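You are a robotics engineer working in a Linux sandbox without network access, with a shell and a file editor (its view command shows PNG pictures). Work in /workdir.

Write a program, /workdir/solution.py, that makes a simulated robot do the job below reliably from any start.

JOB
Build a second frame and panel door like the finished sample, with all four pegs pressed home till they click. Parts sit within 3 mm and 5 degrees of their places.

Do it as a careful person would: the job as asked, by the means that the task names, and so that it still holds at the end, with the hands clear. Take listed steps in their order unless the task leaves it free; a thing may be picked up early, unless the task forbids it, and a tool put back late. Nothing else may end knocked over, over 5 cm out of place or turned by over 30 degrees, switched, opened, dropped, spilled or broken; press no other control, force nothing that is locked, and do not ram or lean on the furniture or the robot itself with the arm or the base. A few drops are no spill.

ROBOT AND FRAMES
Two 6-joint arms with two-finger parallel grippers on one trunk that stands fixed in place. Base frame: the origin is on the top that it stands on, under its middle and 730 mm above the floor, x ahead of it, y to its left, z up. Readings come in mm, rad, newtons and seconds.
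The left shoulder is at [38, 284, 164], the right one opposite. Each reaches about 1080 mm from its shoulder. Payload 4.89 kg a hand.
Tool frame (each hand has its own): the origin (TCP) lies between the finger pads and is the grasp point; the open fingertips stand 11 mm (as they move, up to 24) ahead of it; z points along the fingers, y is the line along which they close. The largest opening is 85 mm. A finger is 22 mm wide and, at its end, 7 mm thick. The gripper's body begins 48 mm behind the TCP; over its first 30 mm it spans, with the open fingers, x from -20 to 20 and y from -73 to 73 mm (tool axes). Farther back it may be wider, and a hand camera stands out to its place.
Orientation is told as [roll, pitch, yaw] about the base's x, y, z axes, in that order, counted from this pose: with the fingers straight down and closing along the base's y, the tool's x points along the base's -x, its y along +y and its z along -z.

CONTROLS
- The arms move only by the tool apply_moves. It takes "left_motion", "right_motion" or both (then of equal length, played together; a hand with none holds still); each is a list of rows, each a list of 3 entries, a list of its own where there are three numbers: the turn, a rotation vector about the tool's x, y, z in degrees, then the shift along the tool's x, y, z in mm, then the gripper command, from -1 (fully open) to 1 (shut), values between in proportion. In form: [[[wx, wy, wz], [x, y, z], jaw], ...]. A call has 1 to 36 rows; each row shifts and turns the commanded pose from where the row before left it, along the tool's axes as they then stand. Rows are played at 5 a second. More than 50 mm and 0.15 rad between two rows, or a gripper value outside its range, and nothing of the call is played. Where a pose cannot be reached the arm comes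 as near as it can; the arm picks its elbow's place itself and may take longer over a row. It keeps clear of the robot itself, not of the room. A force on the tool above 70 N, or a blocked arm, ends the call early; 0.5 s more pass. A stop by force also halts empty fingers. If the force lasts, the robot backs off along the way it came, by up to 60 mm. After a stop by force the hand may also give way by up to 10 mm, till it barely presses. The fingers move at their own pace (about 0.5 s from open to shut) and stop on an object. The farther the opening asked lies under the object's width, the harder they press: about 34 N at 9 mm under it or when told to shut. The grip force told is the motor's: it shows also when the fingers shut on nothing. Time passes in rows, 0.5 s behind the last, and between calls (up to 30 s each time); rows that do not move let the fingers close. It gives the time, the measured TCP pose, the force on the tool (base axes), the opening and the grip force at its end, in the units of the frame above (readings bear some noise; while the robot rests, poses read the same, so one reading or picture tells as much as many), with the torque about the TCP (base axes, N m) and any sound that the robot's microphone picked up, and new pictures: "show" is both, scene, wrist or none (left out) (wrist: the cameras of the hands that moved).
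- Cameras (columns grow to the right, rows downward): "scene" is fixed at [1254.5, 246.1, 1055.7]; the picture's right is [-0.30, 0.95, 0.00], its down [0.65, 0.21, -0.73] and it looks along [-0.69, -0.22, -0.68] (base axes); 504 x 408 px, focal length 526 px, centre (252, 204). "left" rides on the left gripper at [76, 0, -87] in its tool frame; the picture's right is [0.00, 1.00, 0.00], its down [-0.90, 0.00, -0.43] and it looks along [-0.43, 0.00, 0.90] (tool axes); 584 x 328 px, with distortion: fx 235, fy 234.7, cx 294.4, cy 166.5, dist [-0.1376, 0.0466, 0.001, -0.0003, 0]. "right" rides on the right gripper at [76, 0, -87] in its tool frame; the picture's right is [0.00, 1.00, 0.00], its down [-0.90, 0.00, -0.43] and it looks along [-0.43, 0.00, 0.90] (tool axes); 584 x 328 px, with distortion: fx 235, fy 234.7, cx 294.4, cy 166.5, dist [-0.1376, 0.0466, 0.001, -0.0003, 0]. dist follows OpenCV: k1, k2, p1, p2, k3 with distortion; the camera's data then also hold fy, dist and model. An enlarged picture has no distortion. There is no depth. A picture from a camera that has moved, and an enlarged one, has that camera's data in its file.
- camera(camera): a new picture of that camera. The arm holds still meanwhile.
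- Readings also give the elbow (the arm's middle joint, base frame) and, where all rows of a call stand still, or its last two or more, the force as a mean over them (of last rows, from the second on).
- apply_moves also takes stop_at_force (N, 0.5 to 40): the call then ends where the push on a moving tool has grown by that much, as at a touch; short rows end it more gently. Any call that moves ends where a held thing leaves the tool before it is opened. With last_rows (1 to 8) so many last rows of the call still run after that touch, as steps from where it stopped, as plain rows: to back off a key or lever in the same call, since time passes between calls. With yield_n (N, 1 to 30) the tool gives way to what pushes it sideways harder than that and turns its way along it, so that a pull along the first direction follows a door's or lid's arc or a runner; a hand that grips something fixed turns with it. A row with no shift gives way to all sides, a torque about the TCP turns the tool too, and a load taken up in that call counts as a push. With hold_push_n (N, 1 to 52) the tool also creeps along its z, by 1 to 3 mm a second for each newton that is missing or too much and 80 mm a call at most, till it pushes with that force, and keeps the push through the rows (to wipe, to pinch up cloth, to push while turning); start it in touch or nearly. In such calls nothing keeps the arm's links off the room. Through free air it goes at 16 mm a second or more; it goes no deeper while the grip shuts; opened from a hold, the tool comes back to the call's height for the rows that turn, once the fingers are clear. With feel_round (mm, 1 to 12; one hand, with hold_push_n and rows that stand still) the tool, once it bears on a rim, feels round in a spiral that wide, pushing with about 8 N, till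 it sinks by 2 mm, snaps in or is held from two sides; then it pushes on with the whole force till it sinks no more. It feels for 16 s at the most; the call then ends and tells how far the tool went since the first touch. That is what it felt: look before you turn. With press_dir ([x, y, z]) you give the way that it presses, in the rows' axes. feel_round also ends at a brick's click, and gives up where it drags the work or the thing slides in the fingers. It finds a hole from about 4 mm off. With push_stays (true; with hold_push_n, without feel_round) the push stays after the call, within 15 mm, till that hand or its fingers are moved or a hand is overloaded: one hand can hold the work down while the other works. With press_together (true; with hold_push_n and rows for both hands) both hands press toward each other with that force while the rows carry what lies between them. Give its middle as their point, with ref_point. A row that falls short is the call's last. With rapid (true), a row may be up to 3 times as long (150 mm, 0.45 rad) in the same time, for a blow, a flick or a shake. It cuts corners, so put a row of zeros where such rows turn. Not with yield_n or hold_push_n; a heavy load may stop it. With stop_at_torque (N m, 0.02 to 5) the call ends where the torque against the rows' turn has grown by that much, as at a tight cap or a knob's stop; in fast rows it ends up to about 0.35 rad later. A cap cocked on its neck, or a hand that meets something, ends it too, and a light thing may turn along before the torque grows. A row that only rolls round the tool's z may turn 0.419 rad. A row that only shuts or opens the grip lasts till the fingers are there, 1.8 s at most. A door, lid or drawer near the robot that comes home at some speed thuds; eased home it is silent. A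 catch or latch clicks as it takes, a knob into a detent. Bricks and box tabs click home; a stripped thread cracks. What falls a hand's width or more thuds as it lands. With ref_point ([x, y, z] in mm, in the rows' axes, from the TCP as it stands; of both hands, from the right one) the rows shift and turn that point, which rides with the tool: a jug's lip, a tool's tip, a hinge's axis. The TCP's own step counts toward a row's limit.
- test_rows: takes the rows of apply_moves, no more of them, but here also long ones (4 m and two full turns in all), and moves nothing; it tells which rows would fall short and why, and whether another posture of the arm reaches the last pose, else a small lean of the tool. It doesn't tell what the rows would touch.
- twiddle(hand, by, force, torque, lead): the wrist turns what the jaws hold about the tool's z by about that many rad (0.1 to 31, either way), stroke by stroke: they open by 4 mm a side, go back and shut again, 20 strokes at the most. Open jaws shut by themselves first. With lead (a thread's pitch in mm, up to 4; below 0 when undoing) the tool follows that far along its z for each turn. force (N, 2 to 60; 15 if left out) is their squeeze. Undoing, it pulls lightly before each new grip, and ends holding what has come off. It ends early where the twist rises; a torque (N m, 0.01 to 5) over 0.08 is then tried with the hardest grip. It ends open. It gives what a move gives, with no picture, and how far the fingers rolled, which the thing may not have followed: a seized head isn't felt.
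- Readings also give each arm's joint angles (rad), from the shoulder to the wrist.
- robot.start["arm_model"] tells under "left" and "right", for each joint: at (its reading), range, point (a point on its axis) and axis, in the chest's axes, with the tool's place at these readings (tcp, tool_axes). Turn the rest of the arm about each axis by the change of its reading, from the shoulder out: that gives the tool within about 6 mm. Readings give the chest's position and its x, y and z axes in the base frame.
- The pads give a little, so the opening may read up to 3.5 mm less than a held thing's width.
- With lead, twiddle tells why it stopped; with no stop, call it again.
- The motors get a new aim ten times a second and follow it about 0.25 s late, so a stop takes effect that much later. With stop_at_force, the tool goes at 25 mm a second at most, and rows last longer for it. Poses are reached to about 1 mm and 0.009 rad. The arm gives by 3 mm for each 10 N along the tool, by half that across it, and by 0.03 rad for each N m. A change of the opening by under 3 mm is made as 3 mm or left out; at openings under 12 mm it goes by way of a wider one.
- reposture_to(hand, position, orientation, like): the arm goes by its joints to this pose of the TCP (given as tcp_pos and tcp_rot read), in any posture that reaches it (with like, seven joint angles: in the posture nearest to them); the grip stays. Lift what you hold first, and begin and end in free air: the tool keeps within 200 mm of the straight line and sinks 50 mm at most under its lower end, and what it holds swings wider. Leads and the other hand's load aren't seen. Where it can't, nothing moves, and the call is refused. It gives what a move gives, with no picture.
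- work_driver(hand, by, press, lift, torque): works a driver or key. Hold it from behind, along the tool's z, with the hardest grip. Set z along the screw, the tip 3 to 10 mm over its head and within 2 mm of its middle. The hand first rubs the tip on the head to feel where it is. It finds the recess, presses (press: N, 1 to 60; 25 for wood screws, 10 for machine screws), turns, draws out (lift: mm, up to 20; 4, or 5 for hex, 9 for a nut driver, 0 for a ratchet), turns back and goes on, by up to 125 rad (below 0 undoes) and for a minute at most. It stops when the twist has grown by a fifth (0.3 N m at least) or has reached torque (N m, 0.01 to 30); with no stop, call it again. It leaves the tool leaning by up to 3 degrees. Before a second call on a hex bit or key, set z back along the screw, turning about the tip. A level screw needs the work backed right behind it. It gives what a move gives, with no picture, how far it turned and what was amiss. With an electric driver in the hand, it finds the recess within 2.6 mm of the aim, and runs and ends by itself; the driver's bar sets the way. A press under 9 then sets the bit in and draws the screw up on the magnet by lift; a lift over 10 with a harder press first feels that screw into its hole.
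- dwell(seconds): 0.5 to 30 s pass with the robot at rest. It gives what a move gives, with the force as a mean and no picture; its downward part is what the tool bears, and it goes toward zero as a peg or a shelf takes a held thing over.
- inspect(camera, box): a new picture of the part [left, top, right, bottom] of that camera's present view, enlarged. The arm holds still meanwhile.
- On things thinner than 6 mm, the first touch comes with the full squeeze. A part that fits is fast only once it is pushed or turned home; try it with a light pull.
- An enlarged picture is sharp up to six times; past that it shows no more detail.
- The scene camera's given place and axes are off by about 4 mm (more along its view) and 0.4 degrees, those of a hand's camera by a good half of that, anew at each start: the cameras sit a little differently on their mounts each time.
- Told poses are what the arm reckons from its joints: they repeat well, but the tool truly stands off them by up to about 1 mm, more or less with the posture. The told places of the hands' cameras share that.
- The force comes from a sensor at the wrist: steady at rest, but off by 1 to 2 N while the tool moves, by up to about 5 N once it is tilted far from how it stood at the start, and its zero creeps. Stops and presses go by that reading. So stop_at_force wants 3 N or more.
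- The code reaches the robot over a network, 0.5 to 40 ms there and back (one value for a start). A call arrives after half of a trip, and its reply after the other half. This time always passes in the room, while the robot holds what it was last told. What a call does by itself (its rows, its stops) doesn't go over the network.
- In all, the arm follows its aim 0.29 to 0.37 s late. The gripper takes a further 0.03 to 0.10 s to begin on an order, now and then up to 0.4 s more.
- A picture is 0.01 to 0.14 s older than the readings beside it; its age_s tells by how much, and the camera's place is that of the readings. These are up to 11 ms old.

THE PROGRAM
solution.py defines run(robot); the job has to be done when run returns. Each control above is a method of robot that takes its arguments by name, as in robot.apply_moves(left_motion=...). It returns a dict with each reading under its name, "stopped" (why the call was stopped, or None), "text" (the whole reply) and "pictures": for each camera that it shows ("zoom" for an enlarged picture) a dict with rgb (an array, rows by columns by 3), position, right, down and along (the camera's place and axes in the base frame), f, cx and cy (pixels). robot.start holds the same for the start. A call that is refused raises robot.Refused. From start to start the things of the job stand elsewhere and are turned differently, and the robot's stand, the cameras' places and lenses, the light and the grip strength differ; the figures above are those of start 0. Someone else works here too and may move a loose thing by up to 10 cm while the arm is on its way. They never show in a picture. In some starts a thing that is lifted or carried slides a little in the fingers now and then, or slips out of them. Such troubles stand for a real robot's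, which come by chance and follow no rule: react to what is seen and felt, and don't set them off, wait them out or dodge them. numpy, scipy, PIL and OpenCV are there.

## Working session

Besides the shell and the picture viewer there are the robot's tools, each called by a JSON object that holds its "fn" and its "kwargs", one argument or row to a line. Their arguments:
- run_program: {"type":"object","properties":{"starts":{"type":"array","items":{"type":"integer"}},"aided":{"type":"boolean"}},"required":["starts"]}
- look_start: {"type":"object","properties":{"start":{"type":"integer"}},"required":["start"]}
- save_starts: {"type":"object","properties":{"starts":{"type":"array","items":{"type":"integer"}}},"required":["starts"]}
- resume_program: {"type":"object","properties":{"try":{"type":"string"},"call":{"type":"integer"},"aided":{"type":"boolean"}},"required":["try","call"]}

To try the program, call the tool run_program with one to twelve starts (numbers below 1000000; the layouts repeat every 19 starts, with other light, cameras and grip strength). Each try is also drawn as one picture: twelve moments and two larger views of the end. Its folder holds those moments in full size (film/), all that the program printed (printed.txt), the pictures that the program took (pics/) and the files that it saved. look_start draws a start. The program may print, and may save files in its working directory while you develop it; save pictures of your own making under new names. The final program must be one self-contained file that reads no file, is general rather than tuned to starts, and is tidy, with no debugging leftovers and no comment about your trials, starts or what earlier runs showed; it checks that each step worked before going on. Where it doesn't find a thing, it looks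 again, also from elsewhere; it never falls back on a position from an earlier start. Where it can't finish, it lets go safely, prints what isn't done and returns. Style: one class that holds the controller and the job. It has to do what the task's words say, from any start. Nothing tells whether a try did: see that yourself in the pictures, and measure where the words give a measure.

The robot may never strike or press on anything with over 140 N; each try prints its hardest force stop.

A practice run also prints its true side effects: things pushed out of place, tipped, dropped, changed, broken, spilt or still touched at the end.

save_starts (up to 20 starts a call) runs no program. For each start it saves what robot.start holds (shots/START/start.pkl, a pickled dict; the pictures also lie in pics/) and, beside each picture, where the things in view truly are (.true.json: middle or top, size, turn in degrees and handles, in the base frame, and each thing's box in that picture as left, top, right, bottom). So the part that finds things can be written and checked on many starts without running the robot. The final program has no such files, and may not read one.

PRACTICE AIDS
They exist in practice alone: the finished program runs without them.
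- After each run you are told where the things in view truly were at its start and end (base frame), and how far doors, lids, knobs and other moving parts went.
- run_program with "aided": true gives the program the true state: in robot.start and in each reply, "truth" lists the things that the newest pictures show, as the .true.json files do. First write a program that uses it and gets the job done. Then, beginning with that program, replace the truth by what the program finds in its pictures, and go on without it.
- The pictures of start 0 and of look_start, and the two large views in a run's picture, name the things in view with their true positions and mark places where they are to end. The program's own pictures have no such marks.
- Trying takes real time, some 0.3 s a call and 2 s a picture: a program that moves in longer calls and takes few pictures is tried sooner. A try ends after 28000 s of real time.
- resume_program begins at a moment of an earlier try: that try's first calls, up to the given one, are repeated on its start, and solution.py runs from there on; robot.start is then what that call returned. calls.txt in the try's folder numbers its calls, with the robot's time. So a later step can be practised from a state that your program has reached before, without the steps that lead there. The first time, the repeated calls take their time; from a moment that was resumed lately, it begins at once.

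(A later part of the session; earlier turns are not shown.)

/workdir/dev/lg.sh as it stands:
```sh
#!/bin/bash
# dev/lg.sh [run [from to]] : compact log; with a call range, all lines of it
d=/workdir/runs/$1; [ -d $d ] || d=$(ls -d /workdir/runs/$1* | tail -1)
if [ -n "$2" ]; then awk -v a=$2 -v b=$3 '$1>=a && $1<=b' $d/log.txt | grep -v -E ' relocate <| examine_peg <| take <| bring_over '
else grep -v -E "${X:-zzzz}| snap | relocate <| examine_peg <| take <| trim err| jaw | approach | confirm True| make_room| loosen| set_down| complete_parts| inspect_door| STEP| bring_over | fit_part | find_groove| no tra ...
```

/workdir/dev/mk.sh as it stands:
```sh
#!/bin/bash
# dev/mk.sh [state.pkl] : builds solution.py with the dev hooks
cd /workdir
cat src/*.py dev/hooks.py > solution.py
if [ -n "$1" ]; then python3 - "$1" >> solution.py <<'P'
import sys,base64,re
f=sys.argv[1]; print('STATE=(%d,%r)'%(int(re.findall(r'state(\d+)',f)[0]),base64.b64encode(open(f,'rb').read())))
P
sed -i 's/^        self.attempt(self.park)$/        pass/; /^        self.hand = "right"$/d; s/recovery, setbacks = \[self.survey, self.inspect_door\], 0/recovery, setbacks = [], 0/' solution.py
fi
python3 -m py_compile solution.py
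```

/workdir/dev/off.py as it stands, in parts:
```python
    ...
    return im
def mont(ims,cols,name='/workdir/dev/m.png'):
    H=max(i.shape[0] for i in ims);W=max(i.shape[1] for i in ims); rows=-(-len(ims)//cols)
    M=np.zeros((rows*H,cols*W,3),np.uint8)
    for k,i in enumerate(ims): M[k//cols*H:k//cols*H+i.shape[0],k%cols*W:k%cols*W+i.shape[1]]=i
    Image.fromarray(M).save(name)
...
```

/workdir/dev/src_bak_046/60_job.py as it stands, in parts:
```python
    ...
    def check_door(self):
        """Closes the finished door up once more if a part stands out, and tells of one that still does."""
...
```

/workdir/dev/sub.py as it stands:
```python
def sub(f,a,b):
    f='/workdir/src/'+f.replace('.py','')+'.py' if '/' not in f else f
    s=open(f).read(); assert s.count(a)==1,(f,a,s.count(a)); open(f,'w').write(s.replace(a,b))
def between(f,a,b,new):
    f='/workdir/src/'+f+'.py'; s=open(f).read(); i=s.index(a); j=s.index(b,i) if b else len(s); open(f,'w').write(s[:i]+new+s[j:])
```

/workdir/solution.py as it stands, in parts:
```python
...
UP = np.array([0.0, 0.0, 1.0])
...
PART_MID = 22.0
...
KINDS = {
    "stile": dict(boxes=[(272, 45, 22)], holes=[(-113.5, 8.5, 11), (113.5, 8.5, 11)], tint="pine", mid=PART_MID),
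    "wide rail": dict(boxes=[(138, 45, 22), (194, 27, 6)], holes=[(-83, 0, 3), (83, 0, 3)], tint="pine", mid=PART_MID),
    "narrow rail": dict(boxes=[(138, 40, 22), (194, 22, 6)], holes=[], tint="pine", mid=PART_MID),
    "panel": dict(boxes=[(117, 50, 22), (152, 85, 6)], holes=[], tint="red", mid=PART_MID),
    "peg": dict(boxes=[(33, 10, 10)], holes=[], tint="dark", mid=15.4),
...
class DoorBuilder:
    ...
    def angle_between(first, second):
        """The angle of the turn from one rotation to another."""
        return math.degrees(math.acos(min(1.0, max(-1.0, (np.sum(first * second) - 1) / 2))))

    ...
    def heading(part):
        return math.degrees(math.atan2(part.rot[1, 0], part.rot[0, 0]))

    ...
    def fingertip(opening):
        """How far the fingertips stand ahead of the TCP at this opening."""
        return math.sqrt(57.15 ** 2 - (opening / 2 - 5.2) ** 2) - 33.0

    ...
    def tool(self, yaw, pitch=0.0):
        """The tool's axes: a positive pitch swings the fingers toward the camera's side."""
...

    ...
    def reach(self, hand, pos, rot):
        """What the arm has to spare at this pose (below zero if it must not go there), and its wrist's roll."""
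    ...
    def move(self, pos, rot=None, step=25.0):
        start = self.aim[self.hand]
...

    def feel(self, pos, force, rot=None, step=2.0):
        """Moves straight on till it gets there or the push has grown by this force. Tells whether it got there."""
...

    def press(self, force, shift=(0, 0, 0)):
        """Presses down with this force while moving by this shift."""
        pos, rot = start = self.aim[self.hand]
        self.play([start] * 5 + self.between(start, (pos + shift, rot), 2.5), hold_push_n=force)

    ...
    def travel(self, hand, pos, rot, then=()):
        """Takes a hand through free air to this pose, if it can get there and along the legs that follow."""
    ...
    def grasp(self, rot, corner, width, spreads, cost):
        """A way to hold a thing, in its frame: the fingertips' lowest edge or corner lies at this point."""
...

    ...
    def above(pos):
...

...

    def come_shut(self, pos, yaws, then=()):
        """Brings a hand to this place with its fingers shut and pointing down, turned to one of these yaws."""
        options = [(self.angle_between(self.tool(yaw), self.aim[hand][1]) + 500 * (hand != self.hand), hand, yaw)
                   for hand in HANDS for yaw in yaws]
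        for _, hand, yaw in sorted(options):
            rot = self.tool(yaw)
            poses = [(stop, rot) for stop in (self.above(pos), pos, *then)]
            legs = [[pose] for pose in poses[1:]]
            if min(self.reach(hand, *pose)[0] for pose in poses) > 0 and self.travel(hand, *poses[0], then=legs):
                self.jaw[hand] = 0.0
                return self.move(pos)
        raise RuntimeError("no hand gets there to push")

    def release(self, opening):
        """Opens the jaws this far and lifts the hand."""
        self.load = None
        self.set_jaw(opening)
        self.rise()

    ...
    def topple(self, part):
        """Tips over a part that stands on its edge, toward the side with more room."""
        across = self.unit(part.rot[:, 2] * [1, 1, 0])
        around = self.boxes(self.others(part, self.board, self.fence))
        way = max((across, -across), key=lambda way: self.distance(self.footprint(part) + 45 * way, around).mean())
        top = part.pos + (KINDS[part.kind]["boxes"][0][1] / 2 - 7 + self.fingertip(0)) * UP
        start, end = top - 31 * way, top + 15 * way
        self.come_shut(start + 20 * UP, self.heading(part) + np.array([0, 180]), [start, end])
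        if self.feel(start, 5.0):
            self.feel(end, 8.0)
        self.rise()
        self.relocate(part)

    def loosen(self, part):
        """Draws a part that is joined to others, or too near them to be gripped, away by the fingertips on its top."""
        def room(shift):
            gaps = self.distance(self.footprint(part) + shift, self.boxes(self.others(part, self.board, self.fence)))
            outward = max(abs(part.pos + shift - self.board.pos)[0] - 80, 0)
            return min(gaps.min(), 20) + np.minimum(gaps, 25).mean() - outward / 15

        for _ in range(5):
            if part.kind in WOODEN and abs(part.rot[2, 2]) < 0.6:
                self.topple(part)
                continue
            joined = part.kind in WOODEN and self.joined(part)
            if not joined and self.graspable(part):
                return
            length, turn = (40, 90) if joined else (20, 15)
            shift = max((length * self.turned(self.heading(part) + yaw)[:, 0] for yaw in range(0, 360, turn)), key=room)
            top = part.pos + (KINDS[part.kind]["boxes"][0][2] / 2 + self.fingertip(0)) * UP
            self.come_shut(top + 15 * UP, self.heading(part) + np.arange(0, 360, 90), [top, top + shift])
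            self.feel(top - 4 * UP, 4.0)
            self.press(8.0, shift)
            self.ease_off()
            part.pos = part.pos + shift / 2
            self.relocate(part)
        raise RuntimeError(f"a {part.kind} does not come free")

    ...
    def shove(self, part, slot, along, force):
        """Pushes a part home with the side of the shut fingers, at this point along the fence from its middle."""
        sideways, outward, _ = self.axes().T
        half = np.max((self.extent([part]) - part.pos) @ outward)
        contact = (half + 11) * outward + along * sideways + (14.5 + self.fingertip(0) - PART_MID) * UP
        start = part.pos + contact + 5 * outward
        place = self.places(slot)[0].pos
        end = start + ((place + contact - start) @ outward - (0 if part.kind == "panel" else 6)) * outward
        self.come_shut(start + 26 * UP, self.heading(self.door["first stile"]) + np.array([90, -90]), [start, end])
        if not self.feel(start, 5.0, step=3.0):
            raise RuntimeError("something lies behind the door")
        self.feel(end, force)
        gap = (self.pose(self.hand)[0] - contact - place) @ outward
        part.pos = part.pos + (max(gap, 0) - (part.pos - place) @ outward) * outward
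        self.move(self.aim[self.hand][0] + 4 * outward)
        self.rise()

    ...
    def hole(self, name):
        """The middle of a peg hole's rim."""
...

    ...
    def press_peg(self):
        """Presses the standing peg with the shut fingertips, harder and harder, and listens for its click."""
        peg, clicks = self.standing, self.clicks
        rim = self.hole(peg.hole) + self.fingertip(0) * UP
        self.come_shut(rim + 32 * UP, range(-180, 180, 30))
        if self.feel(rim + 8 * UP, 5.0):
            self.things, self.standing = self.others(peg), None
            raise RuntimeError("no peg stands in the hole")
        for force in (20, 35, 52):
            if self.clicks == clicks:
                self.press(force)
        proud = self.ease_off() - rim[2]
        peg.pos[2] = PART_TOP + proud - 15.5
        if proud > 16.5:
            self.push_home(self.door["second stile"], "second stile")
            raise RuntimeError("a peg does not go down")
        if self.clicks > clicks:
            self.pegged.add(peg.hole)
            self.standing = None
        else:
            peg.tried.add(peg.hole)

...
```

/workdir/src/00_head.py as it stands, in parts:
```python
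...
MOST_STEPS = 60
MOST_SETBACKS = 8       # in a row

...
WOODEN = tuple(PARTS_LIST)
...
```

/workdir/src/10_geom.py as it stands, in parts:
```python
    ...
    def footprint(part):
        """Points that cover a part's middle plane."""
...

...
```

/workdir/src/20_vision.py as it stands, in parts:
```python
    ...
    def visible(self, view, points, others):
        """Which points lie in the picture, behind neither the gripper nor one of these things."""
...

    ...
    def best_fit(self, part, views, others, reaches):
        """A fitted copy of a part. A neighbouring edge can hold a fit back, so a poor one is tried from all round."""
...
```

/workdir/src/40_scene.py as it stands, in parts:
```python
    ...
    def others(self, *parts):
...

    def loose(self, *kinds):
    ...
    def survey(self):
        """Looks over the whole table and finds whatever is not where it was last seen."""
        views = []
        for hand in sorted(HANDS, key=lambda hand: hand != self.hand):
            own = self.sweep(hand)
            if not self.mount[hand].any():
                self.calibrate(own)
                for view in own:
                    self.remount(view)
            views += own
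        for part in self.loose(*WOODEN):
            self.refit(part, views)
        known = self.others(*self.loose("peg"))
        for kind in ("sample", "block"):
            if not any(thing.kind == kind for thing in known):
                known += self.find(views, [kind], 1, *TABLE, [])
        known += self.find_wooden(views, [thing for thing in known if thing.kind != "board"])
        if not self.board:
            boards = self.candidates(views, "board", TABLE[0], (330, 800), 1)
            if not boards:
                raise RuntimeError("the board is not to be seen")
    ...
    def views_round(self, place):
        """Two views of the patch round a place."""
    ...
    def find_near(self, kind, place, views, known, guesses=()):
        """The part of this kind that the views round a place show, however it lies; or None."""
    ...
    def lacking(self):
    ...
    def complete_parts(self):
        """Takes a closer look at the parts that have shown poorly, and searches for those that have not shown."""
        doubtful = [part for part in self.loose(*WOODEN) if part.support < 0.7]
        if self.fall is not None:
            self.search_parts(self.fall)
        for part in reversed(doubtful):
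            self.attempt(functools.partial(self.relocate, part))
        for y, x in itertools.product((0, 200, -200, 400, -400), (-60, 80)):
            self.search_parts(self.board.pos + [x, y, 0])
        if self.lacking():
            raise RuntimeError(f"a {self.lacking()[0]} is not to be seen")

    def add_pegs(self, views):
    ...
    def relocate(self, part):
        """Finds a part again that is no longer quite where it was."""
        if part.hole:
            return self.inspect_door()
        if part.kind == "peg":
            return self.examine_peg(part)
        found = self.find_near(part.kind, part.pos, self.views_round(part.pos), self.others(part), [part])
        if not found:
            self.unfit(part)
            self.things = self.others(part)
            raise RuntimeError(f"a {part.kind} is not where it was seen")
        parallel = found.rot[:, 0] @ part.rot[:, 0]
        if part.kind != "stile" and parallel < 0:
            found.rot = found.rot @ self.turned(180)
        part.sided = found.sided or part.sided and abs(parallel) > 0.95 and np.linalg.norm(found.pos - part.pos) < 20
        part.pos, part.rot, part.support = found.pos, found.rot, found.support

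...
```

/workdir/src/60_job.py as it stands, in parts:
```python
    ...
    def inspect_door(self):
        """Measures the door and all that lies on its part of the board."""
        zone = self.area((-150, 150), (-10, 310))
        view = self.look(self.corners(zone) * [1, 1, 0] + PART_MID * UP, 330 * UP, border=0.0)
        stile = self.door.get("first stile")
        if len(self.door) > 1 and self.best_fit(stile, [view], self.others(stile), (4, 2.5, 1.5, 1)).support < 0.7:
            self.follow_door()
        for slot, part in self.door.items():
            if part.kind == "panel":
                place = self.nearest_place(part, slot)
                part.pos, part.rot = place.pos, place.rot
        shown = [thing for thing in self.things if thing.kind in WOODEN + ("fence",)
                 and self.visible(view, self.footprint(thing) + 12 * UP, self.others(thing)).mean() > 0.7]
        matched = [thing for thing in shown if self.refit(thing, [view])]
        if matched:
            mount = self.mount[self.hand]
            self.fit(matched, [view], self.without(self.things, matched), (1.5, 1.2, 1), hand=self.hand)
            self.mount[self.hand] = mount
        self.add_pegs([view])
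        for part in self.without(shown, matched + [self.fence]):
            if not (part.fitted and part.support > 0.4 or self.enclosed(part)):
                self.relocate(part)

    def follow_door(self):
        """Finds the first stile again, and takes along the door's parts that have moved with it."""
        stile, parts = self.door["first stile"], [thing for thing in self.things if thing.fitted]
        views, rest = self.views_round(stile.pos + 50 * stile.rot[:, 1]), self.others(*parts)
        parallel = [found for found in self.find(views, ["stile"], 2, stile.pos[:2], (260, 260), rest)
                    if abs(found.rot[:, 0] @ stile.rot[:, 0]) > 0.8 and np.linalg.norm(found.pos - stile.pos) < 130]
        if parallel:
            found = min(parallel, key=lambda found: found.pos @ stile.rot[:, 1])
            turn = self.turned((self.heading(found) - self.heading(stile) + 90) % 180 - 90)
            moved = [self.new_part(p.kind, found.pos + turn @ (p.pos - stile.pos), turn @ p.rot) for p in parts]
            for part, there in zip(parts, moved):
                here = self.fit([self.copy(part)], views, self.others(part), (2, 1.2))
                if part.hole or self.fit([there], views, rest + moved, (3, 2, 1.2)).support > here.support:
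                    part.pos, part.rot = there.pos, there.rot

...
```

```bash
cd /workdir; cp -r src dev/src_bak_049; cat > /tmp/e.py <<'E'
import sys; sys.path.insert(0,'/workdir/dev')
from sub import *
sub('60_job','''        stile = self.door.get("first stile")
        if len(self.door) > 1 and self.best_fit(stile, [view], self.others(stile), (4, 2.5, 1.5, 1)).support < 0.7:
            self.follow_door()
''','''        self.check_door([view])
''')
sub('60_job','''    def follow_door(self):
''','''    def check_door(self, views):
        """Goes after the door if these views show that its first stile is not where it was."""
        stile = self.door.get("first stile")
        showing = [view for view in views if stile and self.visible(view, self.footprint(stile), []).mean() > 0.5]
        if showing and self.best_fit(stile, showing, self.others(stile), (4, 2.5, 1.5, 1)).support < 0.7:
            self.follow_door()

    def follow_door(self):
''')
sub('40_scene','''            views += own
        for part in self.loose(*WOODEN):
''','''            views += own
        self.check_door(views)
        for part in self.loose(*WOODEN):
''')
sub('40_scene','''        found = self.find_near(part.kind, part.pos, self.views_round(part.pos), self.others(part), [part])
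''','''        views = self.views_round(part.pos)
        if not part.fitted:
            self.check_door(views)
        found = self.find_near(part.kind, part.pos, views, self.others(part), [part])
''')
sub('40_scene','''        if self.lacking():
            raise RuntimeError(f"a {self.lacking()[0]} is not to be seen")
''','''        lacking = self.lacking()
        if lacking:
            self.things = self.others(*self.loose(*WOODEN))     # one may have been taken for another
            raise RuntimeError(f"a {lacking[0]} is not to be seen")
''')
sub('00_head','MOST_SETBACKS = 8       # in a row','MOST_SETBACKS = 12      # in a row')
E
python3 /tmp/e.py && python3 /tmp/tidy.py; dev/mk.sh runs/049_start81/state0260.pkl; cat dev/stress.py | head -40; grep -n "def footprint" -A12 src/10_geom.py
```

```text
unused methods ['__init__']
dup []
unused consts []
unread attrs set()
no doc, >3 lines ['__init__']
long []
longest fns [(30, 'survey'), (32, 'candidates'), (33, 'edge_hits'), (38, 'slide'), (44, 'fit'), (50, 'take')] 179 methods 2122 lines
[]

# ---- practice only: drop loads in mid-carry
import random as _rnd
_R=_rnd.Random(int(_time.time()*1000)%100000); _D.drops=0
_fo=DoorBuilder.follow
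def _follow(self,poses):
    plan=self.load
    if plan and _tb.extract_stack()[-2].name in('travel',) and _D.drops<MAXDROPS and len(poses)>3 and 'let_go' not in [f.name for f in _tb.extract_stack()]:
        peg=plan.part.kind=='peg'
        obs=self.boxes([t for t in self.others(plan.part,self.board,self.fence) if t.kind!='peg'])
        over=[k for k,(p,r) in enumerate(poses) if np.mean(self.distance((p+plan.points@r.T)*[1,1,0]+[0,0,22],obs)<0)>.1]
        if _R.random()<(PPEG if peg else PWOOD)*(1 if over else .3):
            k=_R.choice(over) if over and _R.random()<.85 else _R.randrange(len(poses))
            _D.drops+=1
            _fo(self,poses[:k+1])
            j=self.jaw[self.hand]
            _log('!! INJECTED DROP of',plan.part.kind,'at',_f(self.aim[self.hand][0]),_f(self.aim[self.hand][1]))
            self.set_jaw(plan.grasp.width+25); self.set_jaw(j)
            raise RuntimeError('a move was stopped: injected drop')
    return _fo(self,poses)
DoorBuilder.follow=_follow
if WOODONLY:
    _mi=DoorBuilder.missing
    DoorBuilder.missing=lambda self:(_mi(self)[0],[])
76:    def footprint(part):
77-        """Points that cover a part's middle plane."""
78-        grids = [np.stack(np.meshgrid(np.linspace(-length / 2, length / 2, length // 8 + 2),
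79-                                      np.linspace(-width / 2, width / 2, width // 8 + 2), 0.0), -1).reshape(-1, 3)
80-                 for length, width, _ in KINDS[part.kind]["boxes"]]
81-        return part.pos + np.vstack(grids) @ part.rot.T
82-
83-    @staticmethod
84-    def distance(points, boxes):
85-        """How far each point is from the nearest box; below zero inside one."""
86-        nearest = np.full(points.shape[:-1], 1e3)
87-        for middle, rot, half in boxes:
88-            beyond = np.abs((points - middle) @ rot) - half
```

{"fn": "resume_program", "kwargs": {
  "try": "049_start81",
  "call": 260,
  "aided": true
}}

```text
start 81: the program ran to its end; ended at 2060 s after 1376 calls; force stops 0; side effects: none; picture: runs/050_start81/film.png
truly, at the start (base frame, mm): door stile middle [348.0, 498.0, 22.0], turned -90.0 degrees; narrow door rail middle [402.0, -172.0, 22.0], turned 90.0 degrees; wide door rail middle [480.0, -172.0, 22.0], turned 90.0 degrees; wide door rail middle [433.0, 64.0, 22.0], turned -8.0 degrees; raised panel middle [459.0, 355.0, 22.0], turned -5.0 degrees; raised panel middle [187.0, 191.0, 22.0], turned 111.0 degrees; dark peg middle [153.0, 56.0, 5.0], turned -13.0 degrees; dark peg middle [266.0, -192.0, 15.0], turned -7.0 degrees; dark peg middle [219.0, -73.0, 15.0], turned -177.0 degrees; door stile middle [348.0, -18.0, 22.0], turned 90.0 degrees; panel door parts board middle [360.0, 0.0, 8.0], turned 90.0 degrees; turned knob middle [225.0, 662.0, 193.0], turned 90.0 degrees; split spindle middle [236.0, 585.0, 82.0], turned 90.0 degrees; split spindle middle [184.0, 585.0, 82.0], turned -170.0 degrees
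truly, at the end (base frame, mm): door stile middle [349.0, 165.0, 22.0], turned -90.0 degrees; narrow door rail middle [349.0, 73.0, 22.0], turned 90.0 degrees; wide door rail middle [235.0, 74.0, 22.0], turned -90.0 degrees; wide door rail middle [462.0, 73.0, 22.0], turned 90.0 degrees; raised panel middle [404.0, 74.0, 22.0], turned -90.0 degrees; raised panel middle [294.0, 73.0, 22.0], turned 90.0 degrees; dark peg middle [462.0, -10.0, 30.0], turned 167.0 degrees; dark peg middle [462.0, 156.0, 30.0], turned 166.0 degrees; dark peg middle [235.0, 157.0, 30.0], turned 49.0 degrees; dark peg middle [235.0, -10.0, 30.0], turned 165.0 degrees; door stile middle [349.0, -18.0, 22.0], turned 90.0 degrees
Setback: a move was stopped: stopped in row 5 (left hand): the held thing left the tool; the commanded pose is now the measured one
Setback: a move was stopped: stopped in row 5 (left hand): the held thing left the tool; the commanded pose is now the measured one
Setback: a move was stopped: stopped in row 19 (left hand): the held thing left the tool; the commanded pose is now the measured one
Setback: a move was stopped: stopped in row 18 (left hand): the held thing left the tool; the commanded pose is now the measured one
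The door is built and all four pegs have clicked.
real 1886 s, calls 1636, pics 258
```

```bash
cd /workdir; W=150 dev/lg.sh 050_start81 260 345 | head -60; grep -n -E "follow_door|!!" runs/050_start81/log.txt | cut -c1-130
```

```text
261 === STEP, state saved
261 fit_part (near rail)
261 choose (near rail <wide rail 361.5 -33.0 43.6 y3.5 t4.8 s0.72>)
261 make_room ([233.1 92.6 13.5] R(0.1,-180.0) [38.7 120.5 60.0]) <wide rail 361.5 -33.0 43.6 y3.5 t4.8 s0.72>
261 put_aside <wide rail 361.5 -33.0 43.6 y3.5 t4.8 s0.72> (([359.4 134.9 13.5] R(0.1,-180.0) [165.0 202.5 60.0]) ([233.1 92.6 13.5] R(0.1,-180.0) [38
261 loosen <wide rail 361.5 -33.0 43.6 y3.5 t4.8 s0.72>
261 carry <wide rail 361.5 -33.0 43.6 y3.5 t4.8 s0.72> (<wide rail 408.6 -134.6 y0.0> <wide rail 408.6 -134.6 y-180.0>)
261 loosen <wide rail 361.5 -33.0 43.6 y3.5 t4.8 s0.72>
263 approach <plan right g[0.0 0.0 15.5] w45 wide67 rel67 c0.2> [361.5 -34.3 104.0] R(3.5,-0.0)
264 snap 1 right eye [286.7 -46.4 194.3] f244
264 confirm True <wide rail 361.3 -32.0 43.6 y3.5 t4.8 s0.82> d[0.3 1.0 -0.4] y3
266 snap 2 right eye [285.8 -45.0 173.5] f228
266 confirm True <wide rail 361.2 -32.2 43.6 y3.5 t4.8 s0.88> d[0.2 0.8 -0.4] y3
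269 trim err [-0.5 0.1 0.2] 0.30
270 feel [361.3 -33.5 59.0] 5 ok [-0.0 0.2 -0.3] F [-0.2 0.7 0.2]
271 jaw 46.50 46.4 F [-0.2, 0.5, 0.2]
272 jaw 33.00 44.9 F [-0.2, 0.3, 0.2]
276 snap 3 right eye [331.2 -134.8 183.9] f214
276 load slid 2.04
276 set_down <plan right g[0.5 -0.6 16.6] w45 wide67 rel67 c0.2> <wide rail 408.6 -134.6 y0.0> 9.00
278 feel [409.1 -135.2 38.9] 5 ok [-0.8 -0.5 0.1] F [-0.2 0.4 0.1]
279 jaw 67.00 67.1 F [-0.4, 0.6, 0.5]
281 snap 4 right eye [332.6 -135.3 185.2] f253
281 confirm True <wide rail 407.7 -134.8 y-0.0 s0.88> d[-0.3 0.2 -0.0] y0
281 find_groove <wide rail 407.7 -134.8 y-0.0 s0.88>
284 snap 5 right eye [407.0 -10.2 209.5] f337
284 contrast 0.4090073
287 snap 6 right eye [405.6 -260.5 209.9] f337
287 contrast 0.08499956
287 groove True <wide rail 407.5 -134.6 y-0.0 s1.00> d[-0.5 0.4 -0.0] y0
287 misfit near rail [-111.5 270.7]
287 carry <wide rail 407.5 -134.6 y-0.0 s1.00> (<wide rail 233.1 110.1 y-89.8>)
287 loosen <wide rail 407.5 -134.6 y-0.0 s1.00>
289 approach <plan right g[0.0 0.0 15.5] w45 wide67 rel67 c1.2> [407.5 -134.6 95.0] R(-0.0,0.0)
290 snap 7 right eye [332.1 -134.7 185.0] f256
290 confirm True <wide rail 407.7 -134.7 y-0.0 s0.87> d[-0.3 0.3 -0.0] y0
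292 snap 8 right eye [332.2 -134.7 146.5] f225
292 confirm True <wide rail 408.0 -134.9 y-0.1 s0.98> d[0.0 0.1 -0.0] y0
294 trim err [-0.1 0.1 0.0] 0.20
295 feel [408.0 -134.9 37.5] 5 ok [-0.4 0.3 0.6] F [-0.1 0.7 0.2]
296 jaw 46.50 47.2 F [0.0, 0.3, 0.3]
297 jaw 33.00 45.2 F [-0.4, 0.6, 0.7]
301 snap 9 right eye [231.0 185.9 186.3] f214
301 load slid 1.07
301 set_down <plan right g[0.4 -0.3 16.1] w45 wide67 rel67 c1.2> <wide rail 233.1 110.1 y-89.8> 9.00
303 feel [232.8 109.7 38.4] 5 ok [-1.0 -0.5 1.1] F [-0.2 0.7 -0.5]
304 jaw 67.00 67.1 F [-0.2, 0.7, 0.3]
306 snap 10 right eye [230.5 185.2 185.7] f255
306 confirm True <wide rail 232.3 109.5 y-89.6 s0.93> d[0.3 0.5 0.0] y-90
306 inspect_door
309 snap 11 right eye [359.6 101.0 355.9] f330
309 door first :<stile 347.6 -17.6 y0.2 s0.89>d[0.6 0.4 0.0] y90 far ra:[-0.3 0.5] middle:[-0.2 0.5]
309 make_room ([233.9 93.1 13.5] R(0.1,-180.0) [38.6 120.5 60.0]) <wide rail 232.1 109.3 y-89.6 s0.99>
309 misfit near rail [35.6 2.2]
309 slide <wide rail 232.1 109.3 y-89.6 s0.99> near rail
311 approach <plan right g[30.0 0.0 15.5] w45 wide67 rel67 c0.6> [232.4 79.3 95.0] R(90.4,0.0)
312 snap 12 right eye [233.9 3.2 185.5] f282
312 confirm True <wide rail 231.9 109.4 y-89.6 s0.95> d[-0.1 0.4 0.0] y-90
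314 snap 13 right eye [232.9 3.8 147.1] f242
314 confirm True <wide rail 231.7 109.3 y-89.6 s1.00> d[-0.3 0.3 0.0] y-90
207: 445   391          !! a move was stopped: stopped in row 5 (left hand): the held thing left the tool; the commanded pose is n
257: 488   425          !! a move was stopped: stopped in row 5 (left hand): the held thing left the tool; the commanded pose is n
442: 690   617            !! a move was stopped: stopped in row 19 (left hand): the held thing left the tool; the commanded pose i
632: 923   866        !! a move was stopped: stopped in row 18 (left hand): the held thing left the tool; the commanded pose is no
711:1023   992        !! a peg does not come free
758:1094  1106        !! a peg does not come free
805:1165  1221        !! a peg does not come free
852:1236  1325        !! a peg does not come free
899:1307  1431        !! a peg does not come free
946:1378  1537        !! a peg does not come free
993:1449  1648        !! a peg does not come free
1033:1499  1707            !! there is no way to take a peg
1059:1527  1752            !! there is no way to take a peg
1087:1558  1794            !! there is no way to take a peg
```

```bash
cd /workdir; W=150 dev/lg.sh 050_start81 950 1030 | grep -v -E "snap|robot: \[\]" | head -50; echo ...; W=150 dev/lg.sh 050_start81 1430 1600 | grep -v -E "snap|robot: \[\]" | head -70
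```

```text
952 door first :<stile 348.9 -17.4 y0.2 s0.92>d[-0.1 0.6 0.0] y90 far ra:[-0.4 0.5] middle:[-0.7 0.4] near r:[-1.3 0.2] near p:[-0.3 0.7] far pa:[0.0 
952 === STEP, state saved
952 make_room ([359.1 73.8 13.5] R(0.0,-180.0) [136.0 113.5 60.0]) None
952 put_aside <peg 260.7 124.8 29.8 y95.2 t3.0 s0.67> (([359.1 134.8 13.5] R(0.0,-180.0) [165.0 202.5 60.0]) ([359.1 73.8 13.5] R(0.0,-180.0) [136.0 1
958 examined <peg 261.6 121.8 29.8 y-87.3 t3.0 s0.78> d[-0.4 -0.2 -2.2] y149 t75
958 loosen <peg 261.6 121.8 29.8 y-87.3 t3.0 s0.78>
962 feel [261.6 121.8 54.7] 4 STOP [-0.7 1.2 3.2] F [-0.6 1.2 1.9]
971 examined <peg 262.6 121.5 29.8 y-90.7 t3.0 s0.83> d[-0.4 0.5 0.8] y167
971 relocated <peg 262.6 121.5 29.8 y-90.7 t3.0 s0.83> d[-0.4 0.5 0.8] y167
975 feel [262.6 121.5 54.7] 4 STOP [0.4 0.8 3.2] F [-1.1 1.1 1.7]
984 examined <peg 262.6 121.3 29.8 y-89.9 t3.0 s0.95> d[-0.4 0.3 0.8] y167
984 relocated <peg 262.6 121.3 29.8 y-89.9 t3.0 s0.95> d[-0.4 0.3 0.8] y167
988 feel [262.6 121.3 54.7] 4 STOP [-0.0 1.3 3.3] F [-0.8 1.1 1.6]
997 examined <peg 262.7 121.2 29.8 y-90.0 t3.0 s0.90> d[-0.3 0.2 0.8] y167
997 relocated <peg 262.7 121.2 29.8 y-90.0 t3.0 s0.90> d[-0.3 0.2 0.8] y167
1001 feel [262.7 121.2 54.7] 4 STOP [-0.4 1.0 3.3] F [-0.9 1.3 1.3]
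1010 examined <peg 262.7 121.1 29.8 y-89.7 t3.0 s0.91> d[-0.3 0.1 0.8] y167
1010 relocated <peg 262.7 121.1 29.8 y-89.7 t3.0 s0.91> d[-0.3 0.1 0.8] y167
1014 feel [262.7 121.1 54.7] 4 STOP [-0.4 0.5 3.1] F [-1.4 1.1 1.3]
1023 examined <peg 262.8 121.1 29.8 y-90.5 t3.0 s0.92> d[-0.2 0.1 0.8] y167
1023 relocated <peg 262.8 121.1 29.8 y-90.5 t3.0 s0.92> d[-0.2 0.1 0.8] y167
1023 !! a peg does not come free
1023 put_aside <peg 262.8 121.1 29.8 y-90.5 t3.0 s0.92> (([359.1 73.8 13.5] R(0.0,-180.0) [136.0 113.5 60.0]) ([359.1 73.8 13.5] R(0.0,-180.0) [136.0 
1029 examined <peg 262.8 121.3 29.8 y-90.5 t3.0 s0.94> d[-0.2 0.3 0.8] y167
1029 loosen <peg 262.8 121.3 29.8 y-90.5 t3.0 s0.94>
...
1436 examined <peg 262.9 116.7 29.8 y-87.9 t3.0 s0.83> d[-1.1 -0.3 0.8] y168
1436 relocated <peg 262.9 116.7 29.8 y-87.9 t3.0 s0.83> d[-1.1 -0.3 0.8] y168
1440 feel [262.9 116.7 54.7] 4 STOP [0.3 0.0 3.1] F [-0.1 1.5 1.9]
1449 examined <peg 262.7 116.3 29.8 y-86.7 t3.0 s0.94> d[-1.3 0.3 0.8] y167
1449 relocated <peg 262.7 116.3 29.8 y-86.7 t3.0 s0.94> d[-1.3 0.3 0.8] y167
1449 !! a peg does not come free
1449 put_aside <peg 262.7 116.3 29.8 y-86.7 t3.0 s0.94> (([359.1 73.8 13.5] R(0.0,-180.0) [136.0 113.5 60.0]) ([359.1 73.8 13.5] R(0.0,-180.0) [136.0 
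1455 examined <peg 262.9 116.5 29.8 y-87.6 t3.0 s0.85> d[-1.1 0.5 0.8] y167
1455 loosen <peg 262.9 116.5 29.8 y-87.6 t3.0 s0.85>
1459 feel [262.9 116.5 54.7] 4 STOP [0.1 -0.4 3.0] F [-0.3 1.8 1.3]
1468 examined <peg 262.8 115.8 29.8 y-85.5 t3.0 s0.87> d[-1.2 -0.2 0.8] y168
1468 relocated <peg 262.8 115.8 29.8 y-85.5 t3.0 s0.87> d[-1.2 -0.2 0.8] y168
1472 feel [262.8 115.8 54.7] 4 STOP [-0.2 0.7 3.2] F [-0.4 1.1 1.6]
1481 examined <peg 263.2 115.6 32.2 y-90.0 t14.4 s0.87> d[-0.8 -0.4 3.2] y167
1481 relocated <peg 263.2 115.6 32.2 y-90.0 t14.4 s0.87> d[-0.8 -0.4 3.2] y167
1481 carry <peg 263.2 115.6 32.2 y-90.0 t14.4 s0.87> (<peg 261.1 249.2 18.7 y-179.8 t14.4>)
1483 approach <plan right g[-24.5 -0.0 21.3] w10 wide24 rel24 c4.6> [263.2 134.0 103.9] R(90.0,0.0)
1484 confirm True <peg 262.6 114.7 32.2 y-92.1 t14.4 s0.72> d[-1.4 -1.3 3.2] y167
1486 confirm True <peg 262.3 113.8 32.2 y-92.1 t14.4 s0.67> d[-1.7 -2.2 3.2] y167
1489 trim err [-0.1 -0.1 0.1] 0.44
1490 feel [263.0 132.2 58.9] 5 ok [-0.2 -0.0 -0.1] F [0.1 1.2 1.0]
1491 jaw 0.00 0.0 F [-0.1, 1.2, 1.0]
1492 jaw 24.00 24.2 F [-0.2, 1.0, 0.8]
1499 examined <peg 262.8 115.9 29.8 y-86.3 t3.0 s0.86> d[-1.2 -0.1 0.8] y167
1499 relocated <peg 262.8 115.9 29.8 y-86.3 t3.0 s0.86> d[-1.2 -0.1 0.8] y167
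1499 !! there is no way to take a peg
1499 put_aside <peg 262.8 115.9 29.8 y-86.3 t3.0 s0.86> (([359.1 134.8 13.5] R(0.0,-180.0) [165.0 202.5 60.0]) ([359.1 73.8 13.5] R(0.0,-180.0) [136.0
1505 examined <peg 263.8 115.7 29.8 y-89.7 t3.0 s0.89> d[-0.2 -0.3 0.8] y167
1505 loosen <peg 263.8 115.7 29.8 y-89.7 t3.0 s0.89>
1509 feel [263.8 115.7 54.7] 4 STOP [-0.3 0.0 3.4] F [-0.4 0.6 1.2]
1518 examined <peg 264.1 115.2 29.8 y-87.5 t3.0 s0.81> d[0.1 0.2 0.8] y167
1518 relocated <peg 264.1 115.2 29.8 y-87.5 t3.0 s0.81> d[0.1 0.2 0.8] y167
1518 carry <peg 264.1 115.2 29.8 y-87.5 t3.0 s0.81> (<peg 317.4 -130.6 16.3 y-179.8 t3.0>)
1520 approach <plan right g[-0.7 5.7 22.9] w33 wide40 rel45 c18.5> [269.8 114.9 97.6] R(-2.5,35.0)
1521 confirm False <peg 264.1 115.2 29.8 y-87.5 t3.0 s0.53> d[0.1 0.2 0.8] y167
1527 examined <peg 262.8 115.6 29.8 y-86.7 t3.0 s0.90> d[-1.2 0.6 0.8] y167
1527 relocated <peg 262.8 115.6 29.8 y-86.7 t3.0 s0.90> d[-1.2 0.6 0.8] y167
1527 !! there is no way to take a peg
1527 put_aside <peg 262.8 115.6 29.8 y-86.7 t3.0 s0.90> (([359.1 73.8 13.5] R(0.0,-180.0) [136.0 113.5 60.0]) ([359.1 73.8 13.5] R(0.0,-180.0) [136.0 
1533 examined <peg 262.8 115.5 29.8 y-86.9 t3.0 s0.88> d[-1.2 0.5 0.8] y167
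1533 loosen <peg 262.8 115.5 29.8 y-86.9 t3.0 s0.88>
1537 feel [262.8 115.5 54.7] 4 STOP [0.9 1.3 3.2] F [-0.3 0.8 2.0]
1546 examined <peg 262.9 115.1 29.8 y-86.5 t3.0 s0.82> d[-1.1 0.1 0.8] y167
1546 relocated <peg 262.9 115.1 29.8 y-86.5 t3.0 s0.82> d[-1.1 0.1 0.8] y167
1546 carry <peg 262.9 115.1 29.8 y-86.5 t3.0 s0.82> (<peg 261.1 249.2 16.3 y-179.8 t3.0>)
1548 approach <plan right g[-1.1 9.7 21.2] w33 wide40 rel45 c20.1> [272.6 115.7 96.0] R(3.5,48.0)
1549 confirm True <peg 261.7 115.5 29.8 y-88.8 t3.0 s0.56> d[-2.3 0.5 0.8] y167
1551 confirm False <peg 261.7 115.5 29.8 y-88.8 t3.0 s0.52> d[-2.3 0.5 0.8] y167
1558 examined <peg 262.7 115.4 29.8 y-86.3 t3.0 s0.91> d[-1.3 0.4 0.8] y167
1558 relocated <peg 262.7 115.4 29.8 y-86.3 t3.0 s0.91> d[-1.3 0.4 0.8] y167
1558 !! there is no way to take a peg
1558 put_aside <peg 262.7 115.4 29.8 y-86.3 t3.0 s0.91> (([359.1 134.8 13.5] R(0.0,-180.0) [165.0 202.5 60.0]) ([359.1 73.8 13.5] R(0.0,-180.0) [136.0
1564 examined <peg 262.9 115.4 29.8 y-86.6 t3.0 s0.90> d[-1.1 0.4 0.8] y167
1564 loosen <peg 262.9 115.4 29.8 y-86.6 t3.0 s0.90>
1568 feel [262.9 115.4 54.7] 4 STOP [0.3 0.6 3.1] F [0.1 1.3 2.2]
1577 examined <peg 262.7 114.9 29.8 y-88.1 t3.0 s0.87> d[-1.3 -0.1 0.8] y167
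1577 relocated <peg 262.7 114.9 29.8 y-88.1 t3.0 s0.87> d[-1.3 -0.1 0.8] y167
1577 carry <peg 262.7 114.9 29.8 y-88.1 t3.0 s0.87> (<peg 317.4 -130.6 16.3 y-179.8 t3.0>)
1579 approach <plan right g[-0.7 5.7 22.9] w33 wide40 rel45 c20.1> [268.4 114.6 97.6] R(176.9,-35.0)
1580 confirm True <peg 262.7 114.9 29.8 y-88.1 t3.0 s0.87> d[-1.3 -0.1 0.8] y167
1582 confirm True <peg 262.7 114.9 29.8 y-88.1 t3.0 s0.87> d[-1.3 -0.1 0.8] y167
1585 trim err [-0.4 0.1 0.5] 0.43
1586 feel [268.4 114.6 52.6] 5 ok [0.5 0.3 0.3] F [0.8 2.0 3.8]
1587 jaw 34.50 35.1 F [2.3, 1.6, 4.6]
1588 jaw 21.00 33.1 F [2.0, 1.9, 5.6]
1591 set_down <plan right g[-0.7 5.7 22.9] w33 wide40 rel45 c20.1> <peg 317.4 -130.6 16.3 y-179.8 t3.0> 9.00
1593 feel [316.9 -136.3 39.4] 5 ok [-0.5 0.1 0.8] F [0.0 1.0 1.2]
1594 jaw 45.00 44.9 F [-0.4, 1.3, 1.1]
1596 confirm True <peg 317.4 -130.6 16.3 y-179.8 t3.0 s0.87> d[1.4 1.4 1.3] y-55
1596 stand_peg (second stile 1)
```

```bash
cd /workdir; tail -32 dev/hooks.py | cut -c1-200; ls runs/050_start81/state*; awk '$1>=958 && $1<=971' runs/050_start81/log.txt | cut -c1-160; grep -n "def fingertip" -A8 src/10_geom.py
```

```text
_wrap('find_near',False,lambda s,r,*a:_log('near',_f(r),r and _truth(r)))
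_wrap('choose',False,lambda s,r,*a:_log('choose',_f(r)))
_ns=DoorBuilder.next_step
def _next(self):
    _state(self,'state%04d.pkl'%_D.calls); _log('=== STEP, state saved')
    return _ns(self)
DoorBuilder.next_step=_next
class _Spy:
    def __init__(s,r): s.r=r; s.start=r.start; s.Refused=r.Refused
    def __getattr__(s,name):
        def call(**k):
            if _D.calls>globals().get('MAXCALLS',1e9): raise KeyError('max calls')
            r=getattr(s.r,name)(**k); _D.calls+=1; _D.text=r['text']
            if name=='inspect': _D.pic=r['pictures']['zoom']; _D.pt=r.get('truth')
            if name=='apply_moves':
                ex=[l[:(60 if l.startswith('stopped in') else 200)] for l in r['text'].split('\n') if l.strip() and not ('changed by as much' in l) and not l.startswith(('left_','right_','chest','t:',
                if ex or 'hold_push_n' in k: _log('  robot:',ex,*([k['hold_push_n'],r[_D.b.hand+'_tcp_pos'][2]] if 'hold_push_n' in k else []))
            return r
        return call
def run(robot):
    spy=_Spy(robot); _D.pt=None
    try:
        if 'arm_model' in robot.start and 'STATE' not in globals():
            b=_D.b=DoorBuilder(spy)
        else:
            b=_D.b=DoorBuilder.__new__(DoorBuilder); b.__dict__.update(_pk.loads(_b64.b64decode(STATE[1])))
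            b.clicks=0; b.__dict__.setdefault('fall',None); b.__dict__.setdefault('standing',None); b.__dict__.setdefault('misses',[]); [(t.__dict__.setdefault('hole',None),t.__dict__.setdefault('trie
        _main(b)
    except Exception:
        _log(_tb.format_exc()); print(_tb.format_exc()[-900:])
    print('real %.0f s, calls %d, pics %d'%(_time.time()-_D.t0,_D.calls,_D.n))
def _main(b): b.build()
runs/050_start81/state0261.pkl
runs/050_start81/state0330.pkl
runs/050_start81/state0381.pkl
runs/050_start81/state0433.pkl
runs/050_start81/state0474.pkl
runs/050_start81/state0517.pkl
runs/050_start81/state0607.pkl
runs/050_start81/state0669.pkl
runs/050_start81/state0719.pkl
runs/050_start81/state0788.pkl
runs/050_start81/state0877.pkl
runs/050_start81/state0952.pkl
 958   891        snap 137 right eye [312.9 129.6 207.3] f760
 958   894      examined <peg 261.6 121.8 29.8 y-87.3 t3.0 s0.78> d[-0.4 -0.2 -2.2] y149 t75
 958   894      loosen <peg 261.6 121.8 29.8 y-87.3 t3.0 s0.78>
 962   901        feel [261.6 121.8 54.7] 4 STOP [-0.7 1.2 3.2] F [-0.6 1.2 1.9]
 963   907          robot: [] 8.0 56.3
 965   909          relocate <peg 262.0 111.9 29.8 y-87.3 t3.0 s0.78>
 965   909            examine_peg <peg 262.0 111.9 29.8 y-87.3 t3.0 s0.78>
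 968   910              snap 138 right eye [315.8 113.4 207.5] f770
 971   911              snap 139 right eye [210.1 108.2 207.0] f955
 971   913            examined <peg 262.6 121.5 29.8 y-90.7 t3.0 s0.83> d[-0.4 0.5 0.8] y167
 971   913        relocated <peg 262.6 121.5 29.8 y-90.7 t3.0 s0.83> d[-0.4 0.5 0.8] y167
121:    def fingertip(opening):
122-        """How far the fingertips stand ahead of the TCP at this opening."""
123-        return math.sqrt(57.15 ** 2 - (opening / 2 - 5.2) ** 2) - 33.0
124-
125-    @classmethod
126-    def gripper_boxes(cls, pos, rot, opening):
127-        """For a hand at this pose: both pads, both their backs, then the links and the body."""
128-        tip, inner = cls.fingertip(opening), opening / 2
129-        half_hand = [((-11, inner, tip - 38), (11, inner + 7, tip)),
```

```bash
cd /workdir; cat > /tmp/e.py <<'E'
import sys; sys.path.insert(0,'/workdir/dev')
from sub import *
between('50_handle','    def come_shut(self','    def release(self','''    def come_shut(self, tip, yaws, then=(), pitch=0.0):
        """Shuts a hand, turned to one of these yaws, and brings the lowest of its fingertips to this point.

        Gives the way from there to the TCP.
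        """
        options = [(self.angle_between(self.tool(yaw, pitch), self.aim[hand][1]) + 500 * (hand != self.hand), hand, yaw)
                   for hand in HANDS for yaw in yaws]
        for _, hand, yaw in sorted(options):
            rot = self.tool(yaw, pitch)
            back = self.grasp(rot, np.zeros(3), 0, (), 0).pos
            poses = [(stop, rot) for stop in (self.above(tip + back), tip + back, *(point + back for point in then))]
            legs = [[pose] for pose in poses[1:]]
            if min(self.reach(hand, *pose)[0] for pose in poses) > 0 and self.travel(hand, *poses[0], then=legs):
                self.jaw[hand] = 0.0
                self.move(tip + back)
                return back
        raise RuntimeError("no hand gets there to push")

''')
sub('50_handle','''        top = part.pos + (KINDS[part.kind]["boxes"][0][1] / 2 - 7 + self.fingertip(0)) * UP
        start, end = top - 31 * way, top + 15 * way
        self.come_shut(start + 20 * UP, self.heading(part) + np.array([0, 180]), [start, end])
        if self.feel(start, 5.0):
            self.feel(end, 8.0)
''','''        top = part.pos + (KINDS[part.kind]["boxes"][0][1] / 2 - 7) * UP
        start, end = top - 31 * way, top + 15 * way
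        back = self.come_shut(start + 20 * UP, self.heading(part) + np.array([0, 180]), [start, end])
        if self.feel(start + back, 5.0):
            self.feel(end + back, 8.0)
''')
sub('50_handle','''            top = part.pos + (KINDS[part.kind]["boxes"][0][2] / 2 + self.fingertip(0)) * UP
            self.come_shut(top + 15 * UP, self.heading(part) + np.arange(0, 360, 90), [top, top + shift])
            self.feel(top - 4 * UP, 4.0)
''','''            top = part.pos + KINDS[part.kind]["boxes"][0][2] / 2 * UP
            # Tilted fingers reach with their edge down to a peg that lies sunk between a panel and the frame.
            turns, pitch = ((90, -90), 35.0) if part.kind == "peg" else ((0, 90, 180, 270), 0.0)
            back = self.come_shut(top + 15 * UP, self.heading(part) + np.array(turns), [top, top + shift], pitch)
            self.feel(top + back - 4 * UP, 4.0)
''')
sub('30_arm','''self.between(start, (pos + shift, rot), 2.5), hold_push_n=force)''','''self.between(start, (pos + shift, rot), 2.5), hold_push_n=force,
                  press_dir=(-UP @ rot).tolist())''')
sub('60_job','''        contact = (half + 11) * outward + along * sideways + (14.5 + self.fingertip(0) - PART_MID) * UP
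''','''        contact = (half + 11) * outward + along * sideways + (14.5 - PART_MID) * UP
''')
sub('60_job','''        self.come_shut(start + 26 * UP, self.heading(self.door["first stile"]) + np.array([90, -90]), [start, end])
        if not self.feel(start, 5.0, step=3.0):
            raise RuntimeError("something lies behind the door")
        self.feel(end, force)
''','''        yaws = self.heading(self.door["first stile"]) + np.array([90, -90])
        back = self.come_shut(start + 26 * UP, yaws, [start, end])
        if not self.feel(start + back, 5.0, step=3.0):
            raise RuntimeError("something lies behind the door")
        self.feel(end + back, force)
''')
sub('60_job','''        rim = self.hole(peg.hole) + self.fingertip(0) * UP
        self.come_shut(rim + 32 * UP, range(-180, 180, 30))
''','''        rim = self.hole(peg.hole) + self.come_shut(self.hole(peg.hole) + 32 * UP, range(-180, 180, 30))
''')
E
python3 /tmp/e.py && python3 /tmp/tidy.py | grep -E "long |unused"; dev/mk.sh runs/050_start81/state0952.pkl; echo "MAXCALLS=952+90" >> solution.py; grep -n "_D.calls" dev/hooks.py | cut -c1-160 | head
```

```text
unused methods ['__init__']
unused consts []
long []
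8:    print('%4d %5.0f'%(_D.calls,_time.time()-_D.t0),'  '*_D.depth,*a,file=_D.log,flush=True)
73:    _state(self,'state%04d.pkl'%_D.calls); _log('=== STEP, state saved')
80:            if _D.calls>globals().get('MAXCALLS',1e9): raise KeyError('max calls')
81:            r=getattr(s.r,name)(**k); _D.calls+=1; _D.text=r['text']
95:            b.clicks=0; b.__dict__.setdefault('fall',None); b.__dict__.setdefault('standing',None); b.__dict__.setdefault('misses',[]); [(t.__dict__.setdefau
99:    print('real %.0f s, calls %d, pics %d'%(_time.time()-_D.t0,_D.calls,_D.n))
```

{"fn": "resume_program", "kwargs": {
  "try": "050_start81",
  "call": 952,
  "aided": true
}}

```text
start 81: the program ran to its end; ended at 1243 s after 91 calls; force stops 0; side effects: pdoor peg11 is still touched; picture: runs/051_start81/film.png
truly, at the start (base frame, mm): door stile middle [348.0, 498.0, 22.0], turned -90.0 degrees; narrow door rail middle [402.0, -172.0, 22.0], turned 90.0 degrees; wide door rail middle [480.0, -172.0, 22.0], turned 90.0 degrees; wide door rail middle [433.0, 64.0, 22.0], turned -8.0 degrees; raised panel middle [459.0, 355.0, 22.0], turned -5.0 degrees; raised panel middle [187.0, 191.0, 22.0], turned 111.0 degrees; dark peg middle [153.0, 56.0, 5.0], turned -13.0 degrees; dark peg middle [266.0, -192.0, 15.0], turned -7.0 degrees; dark peg middle [219.0, -73.0, 15.0], turned -177.0 degrees; door stile middle [348.0, -18.0, 22.0], turned 90.0 degrees; panel door parts board middle [360.0, 0.0, 8.0], turned 90.0 degrees; turned knob middle [225.0, 662.0, 193.0], turned 90.0 degrees; split spindle middle [236.0, 585.0, 82.0], turned 90.0 degrees; split spindle middle [184.0, 585.0, 82.0], turned -170.0 degrees
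truly, at the end (base frame, mm): door stile middle [355.0, 423.0, 22.0], turned -87.0 degrees; narrow door rail middle [348.0, 74.0, 22.0], turned 90.0 degrees; wide door rail middle [234.0, 74.0, 22.0], turned -90.0 degrees; wide door rail middle [462.0, 74.0, 22.0], turned 90.0 degrees; raised panel middle [404.0, 75.0, 22.0], turned -90.0 degrees; raised panel middle [293.0, 73.0, 22.0], turned 90.0 degrees; dark peg middle [401.0, -215.0, 15.0], turned -85.0 degrees; dark peg middle [189.0, -208.0, 14.0], turned 97.0 degrees; dark peg middle [266.0, -192.0, 15.0], turned -7.0 degrees; dark peg middle [235.0, 157.0, 27.0], turned 135.0 degrees; door stile middle [348.0, -18.0, 22.0], turned 90.0 degrees; panel door parts board middle [360.0, 0.0, 8.0], turned 90.0 degrees; peg block middle [232.0, -172.0, 20.0], turned 90.0 degrees; split spindle middle [236.0, 585.0, 82.0], turned 90.0 degrees; split spindle middle [184.0, 585.0, 82.0], turned -170.0 degrees; spindle block middle [210.0, 585.0, 11.0], turned 90.0 degrees
Setback: no peg stands in the hole
^^^^^^^^^^^^^^^^^^^^^^^^^^^^^^^^^
  File "solution.py", line 849, in move
    self.follow(self.between(start, (pos, start[1] if rot is None else rot), step))
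    ~~~~~~~~~~~^^^^^^^^^^^^^^^^^^^^^^^^^^^^^^^^^^^^^^^^^^^^^^^^^^^^^^^^^^^^^^^^^^^^
  File "solution.py", line 838, in follow
    if not self.play(poses):
           ~~~~~~~~~^^^^^^^
  File "solution.py", line 830, in play
    self.send(rows[first:first + 36], **options)
    ~~~~~~~~~^^^^^^^^^^^^^^^^^^^^^^^^^^^^^^^^^^^
  File "solution.py", line 820, in send
    self.reply = self.robot.apply_moves(**{f"{self.hand}_motion": rows}, **options)
                 ~~~~~~~~~~~~~~~~~~~~~~^^^^^^^^^^^^^^^^^^^^^^^^^^^^^^^^^^^^^^^^^^^^
  File "solution.py", line 2209, in call
    if _D.calls>globals().get('MAXCALLS',1e9): raise KeyError('max calls')
                                               ^^^^^^^^^^^^^^^^^^^^^^^^^^^
KeyError: 'max calls'

real 620 s, calls 1043, pics 18
```

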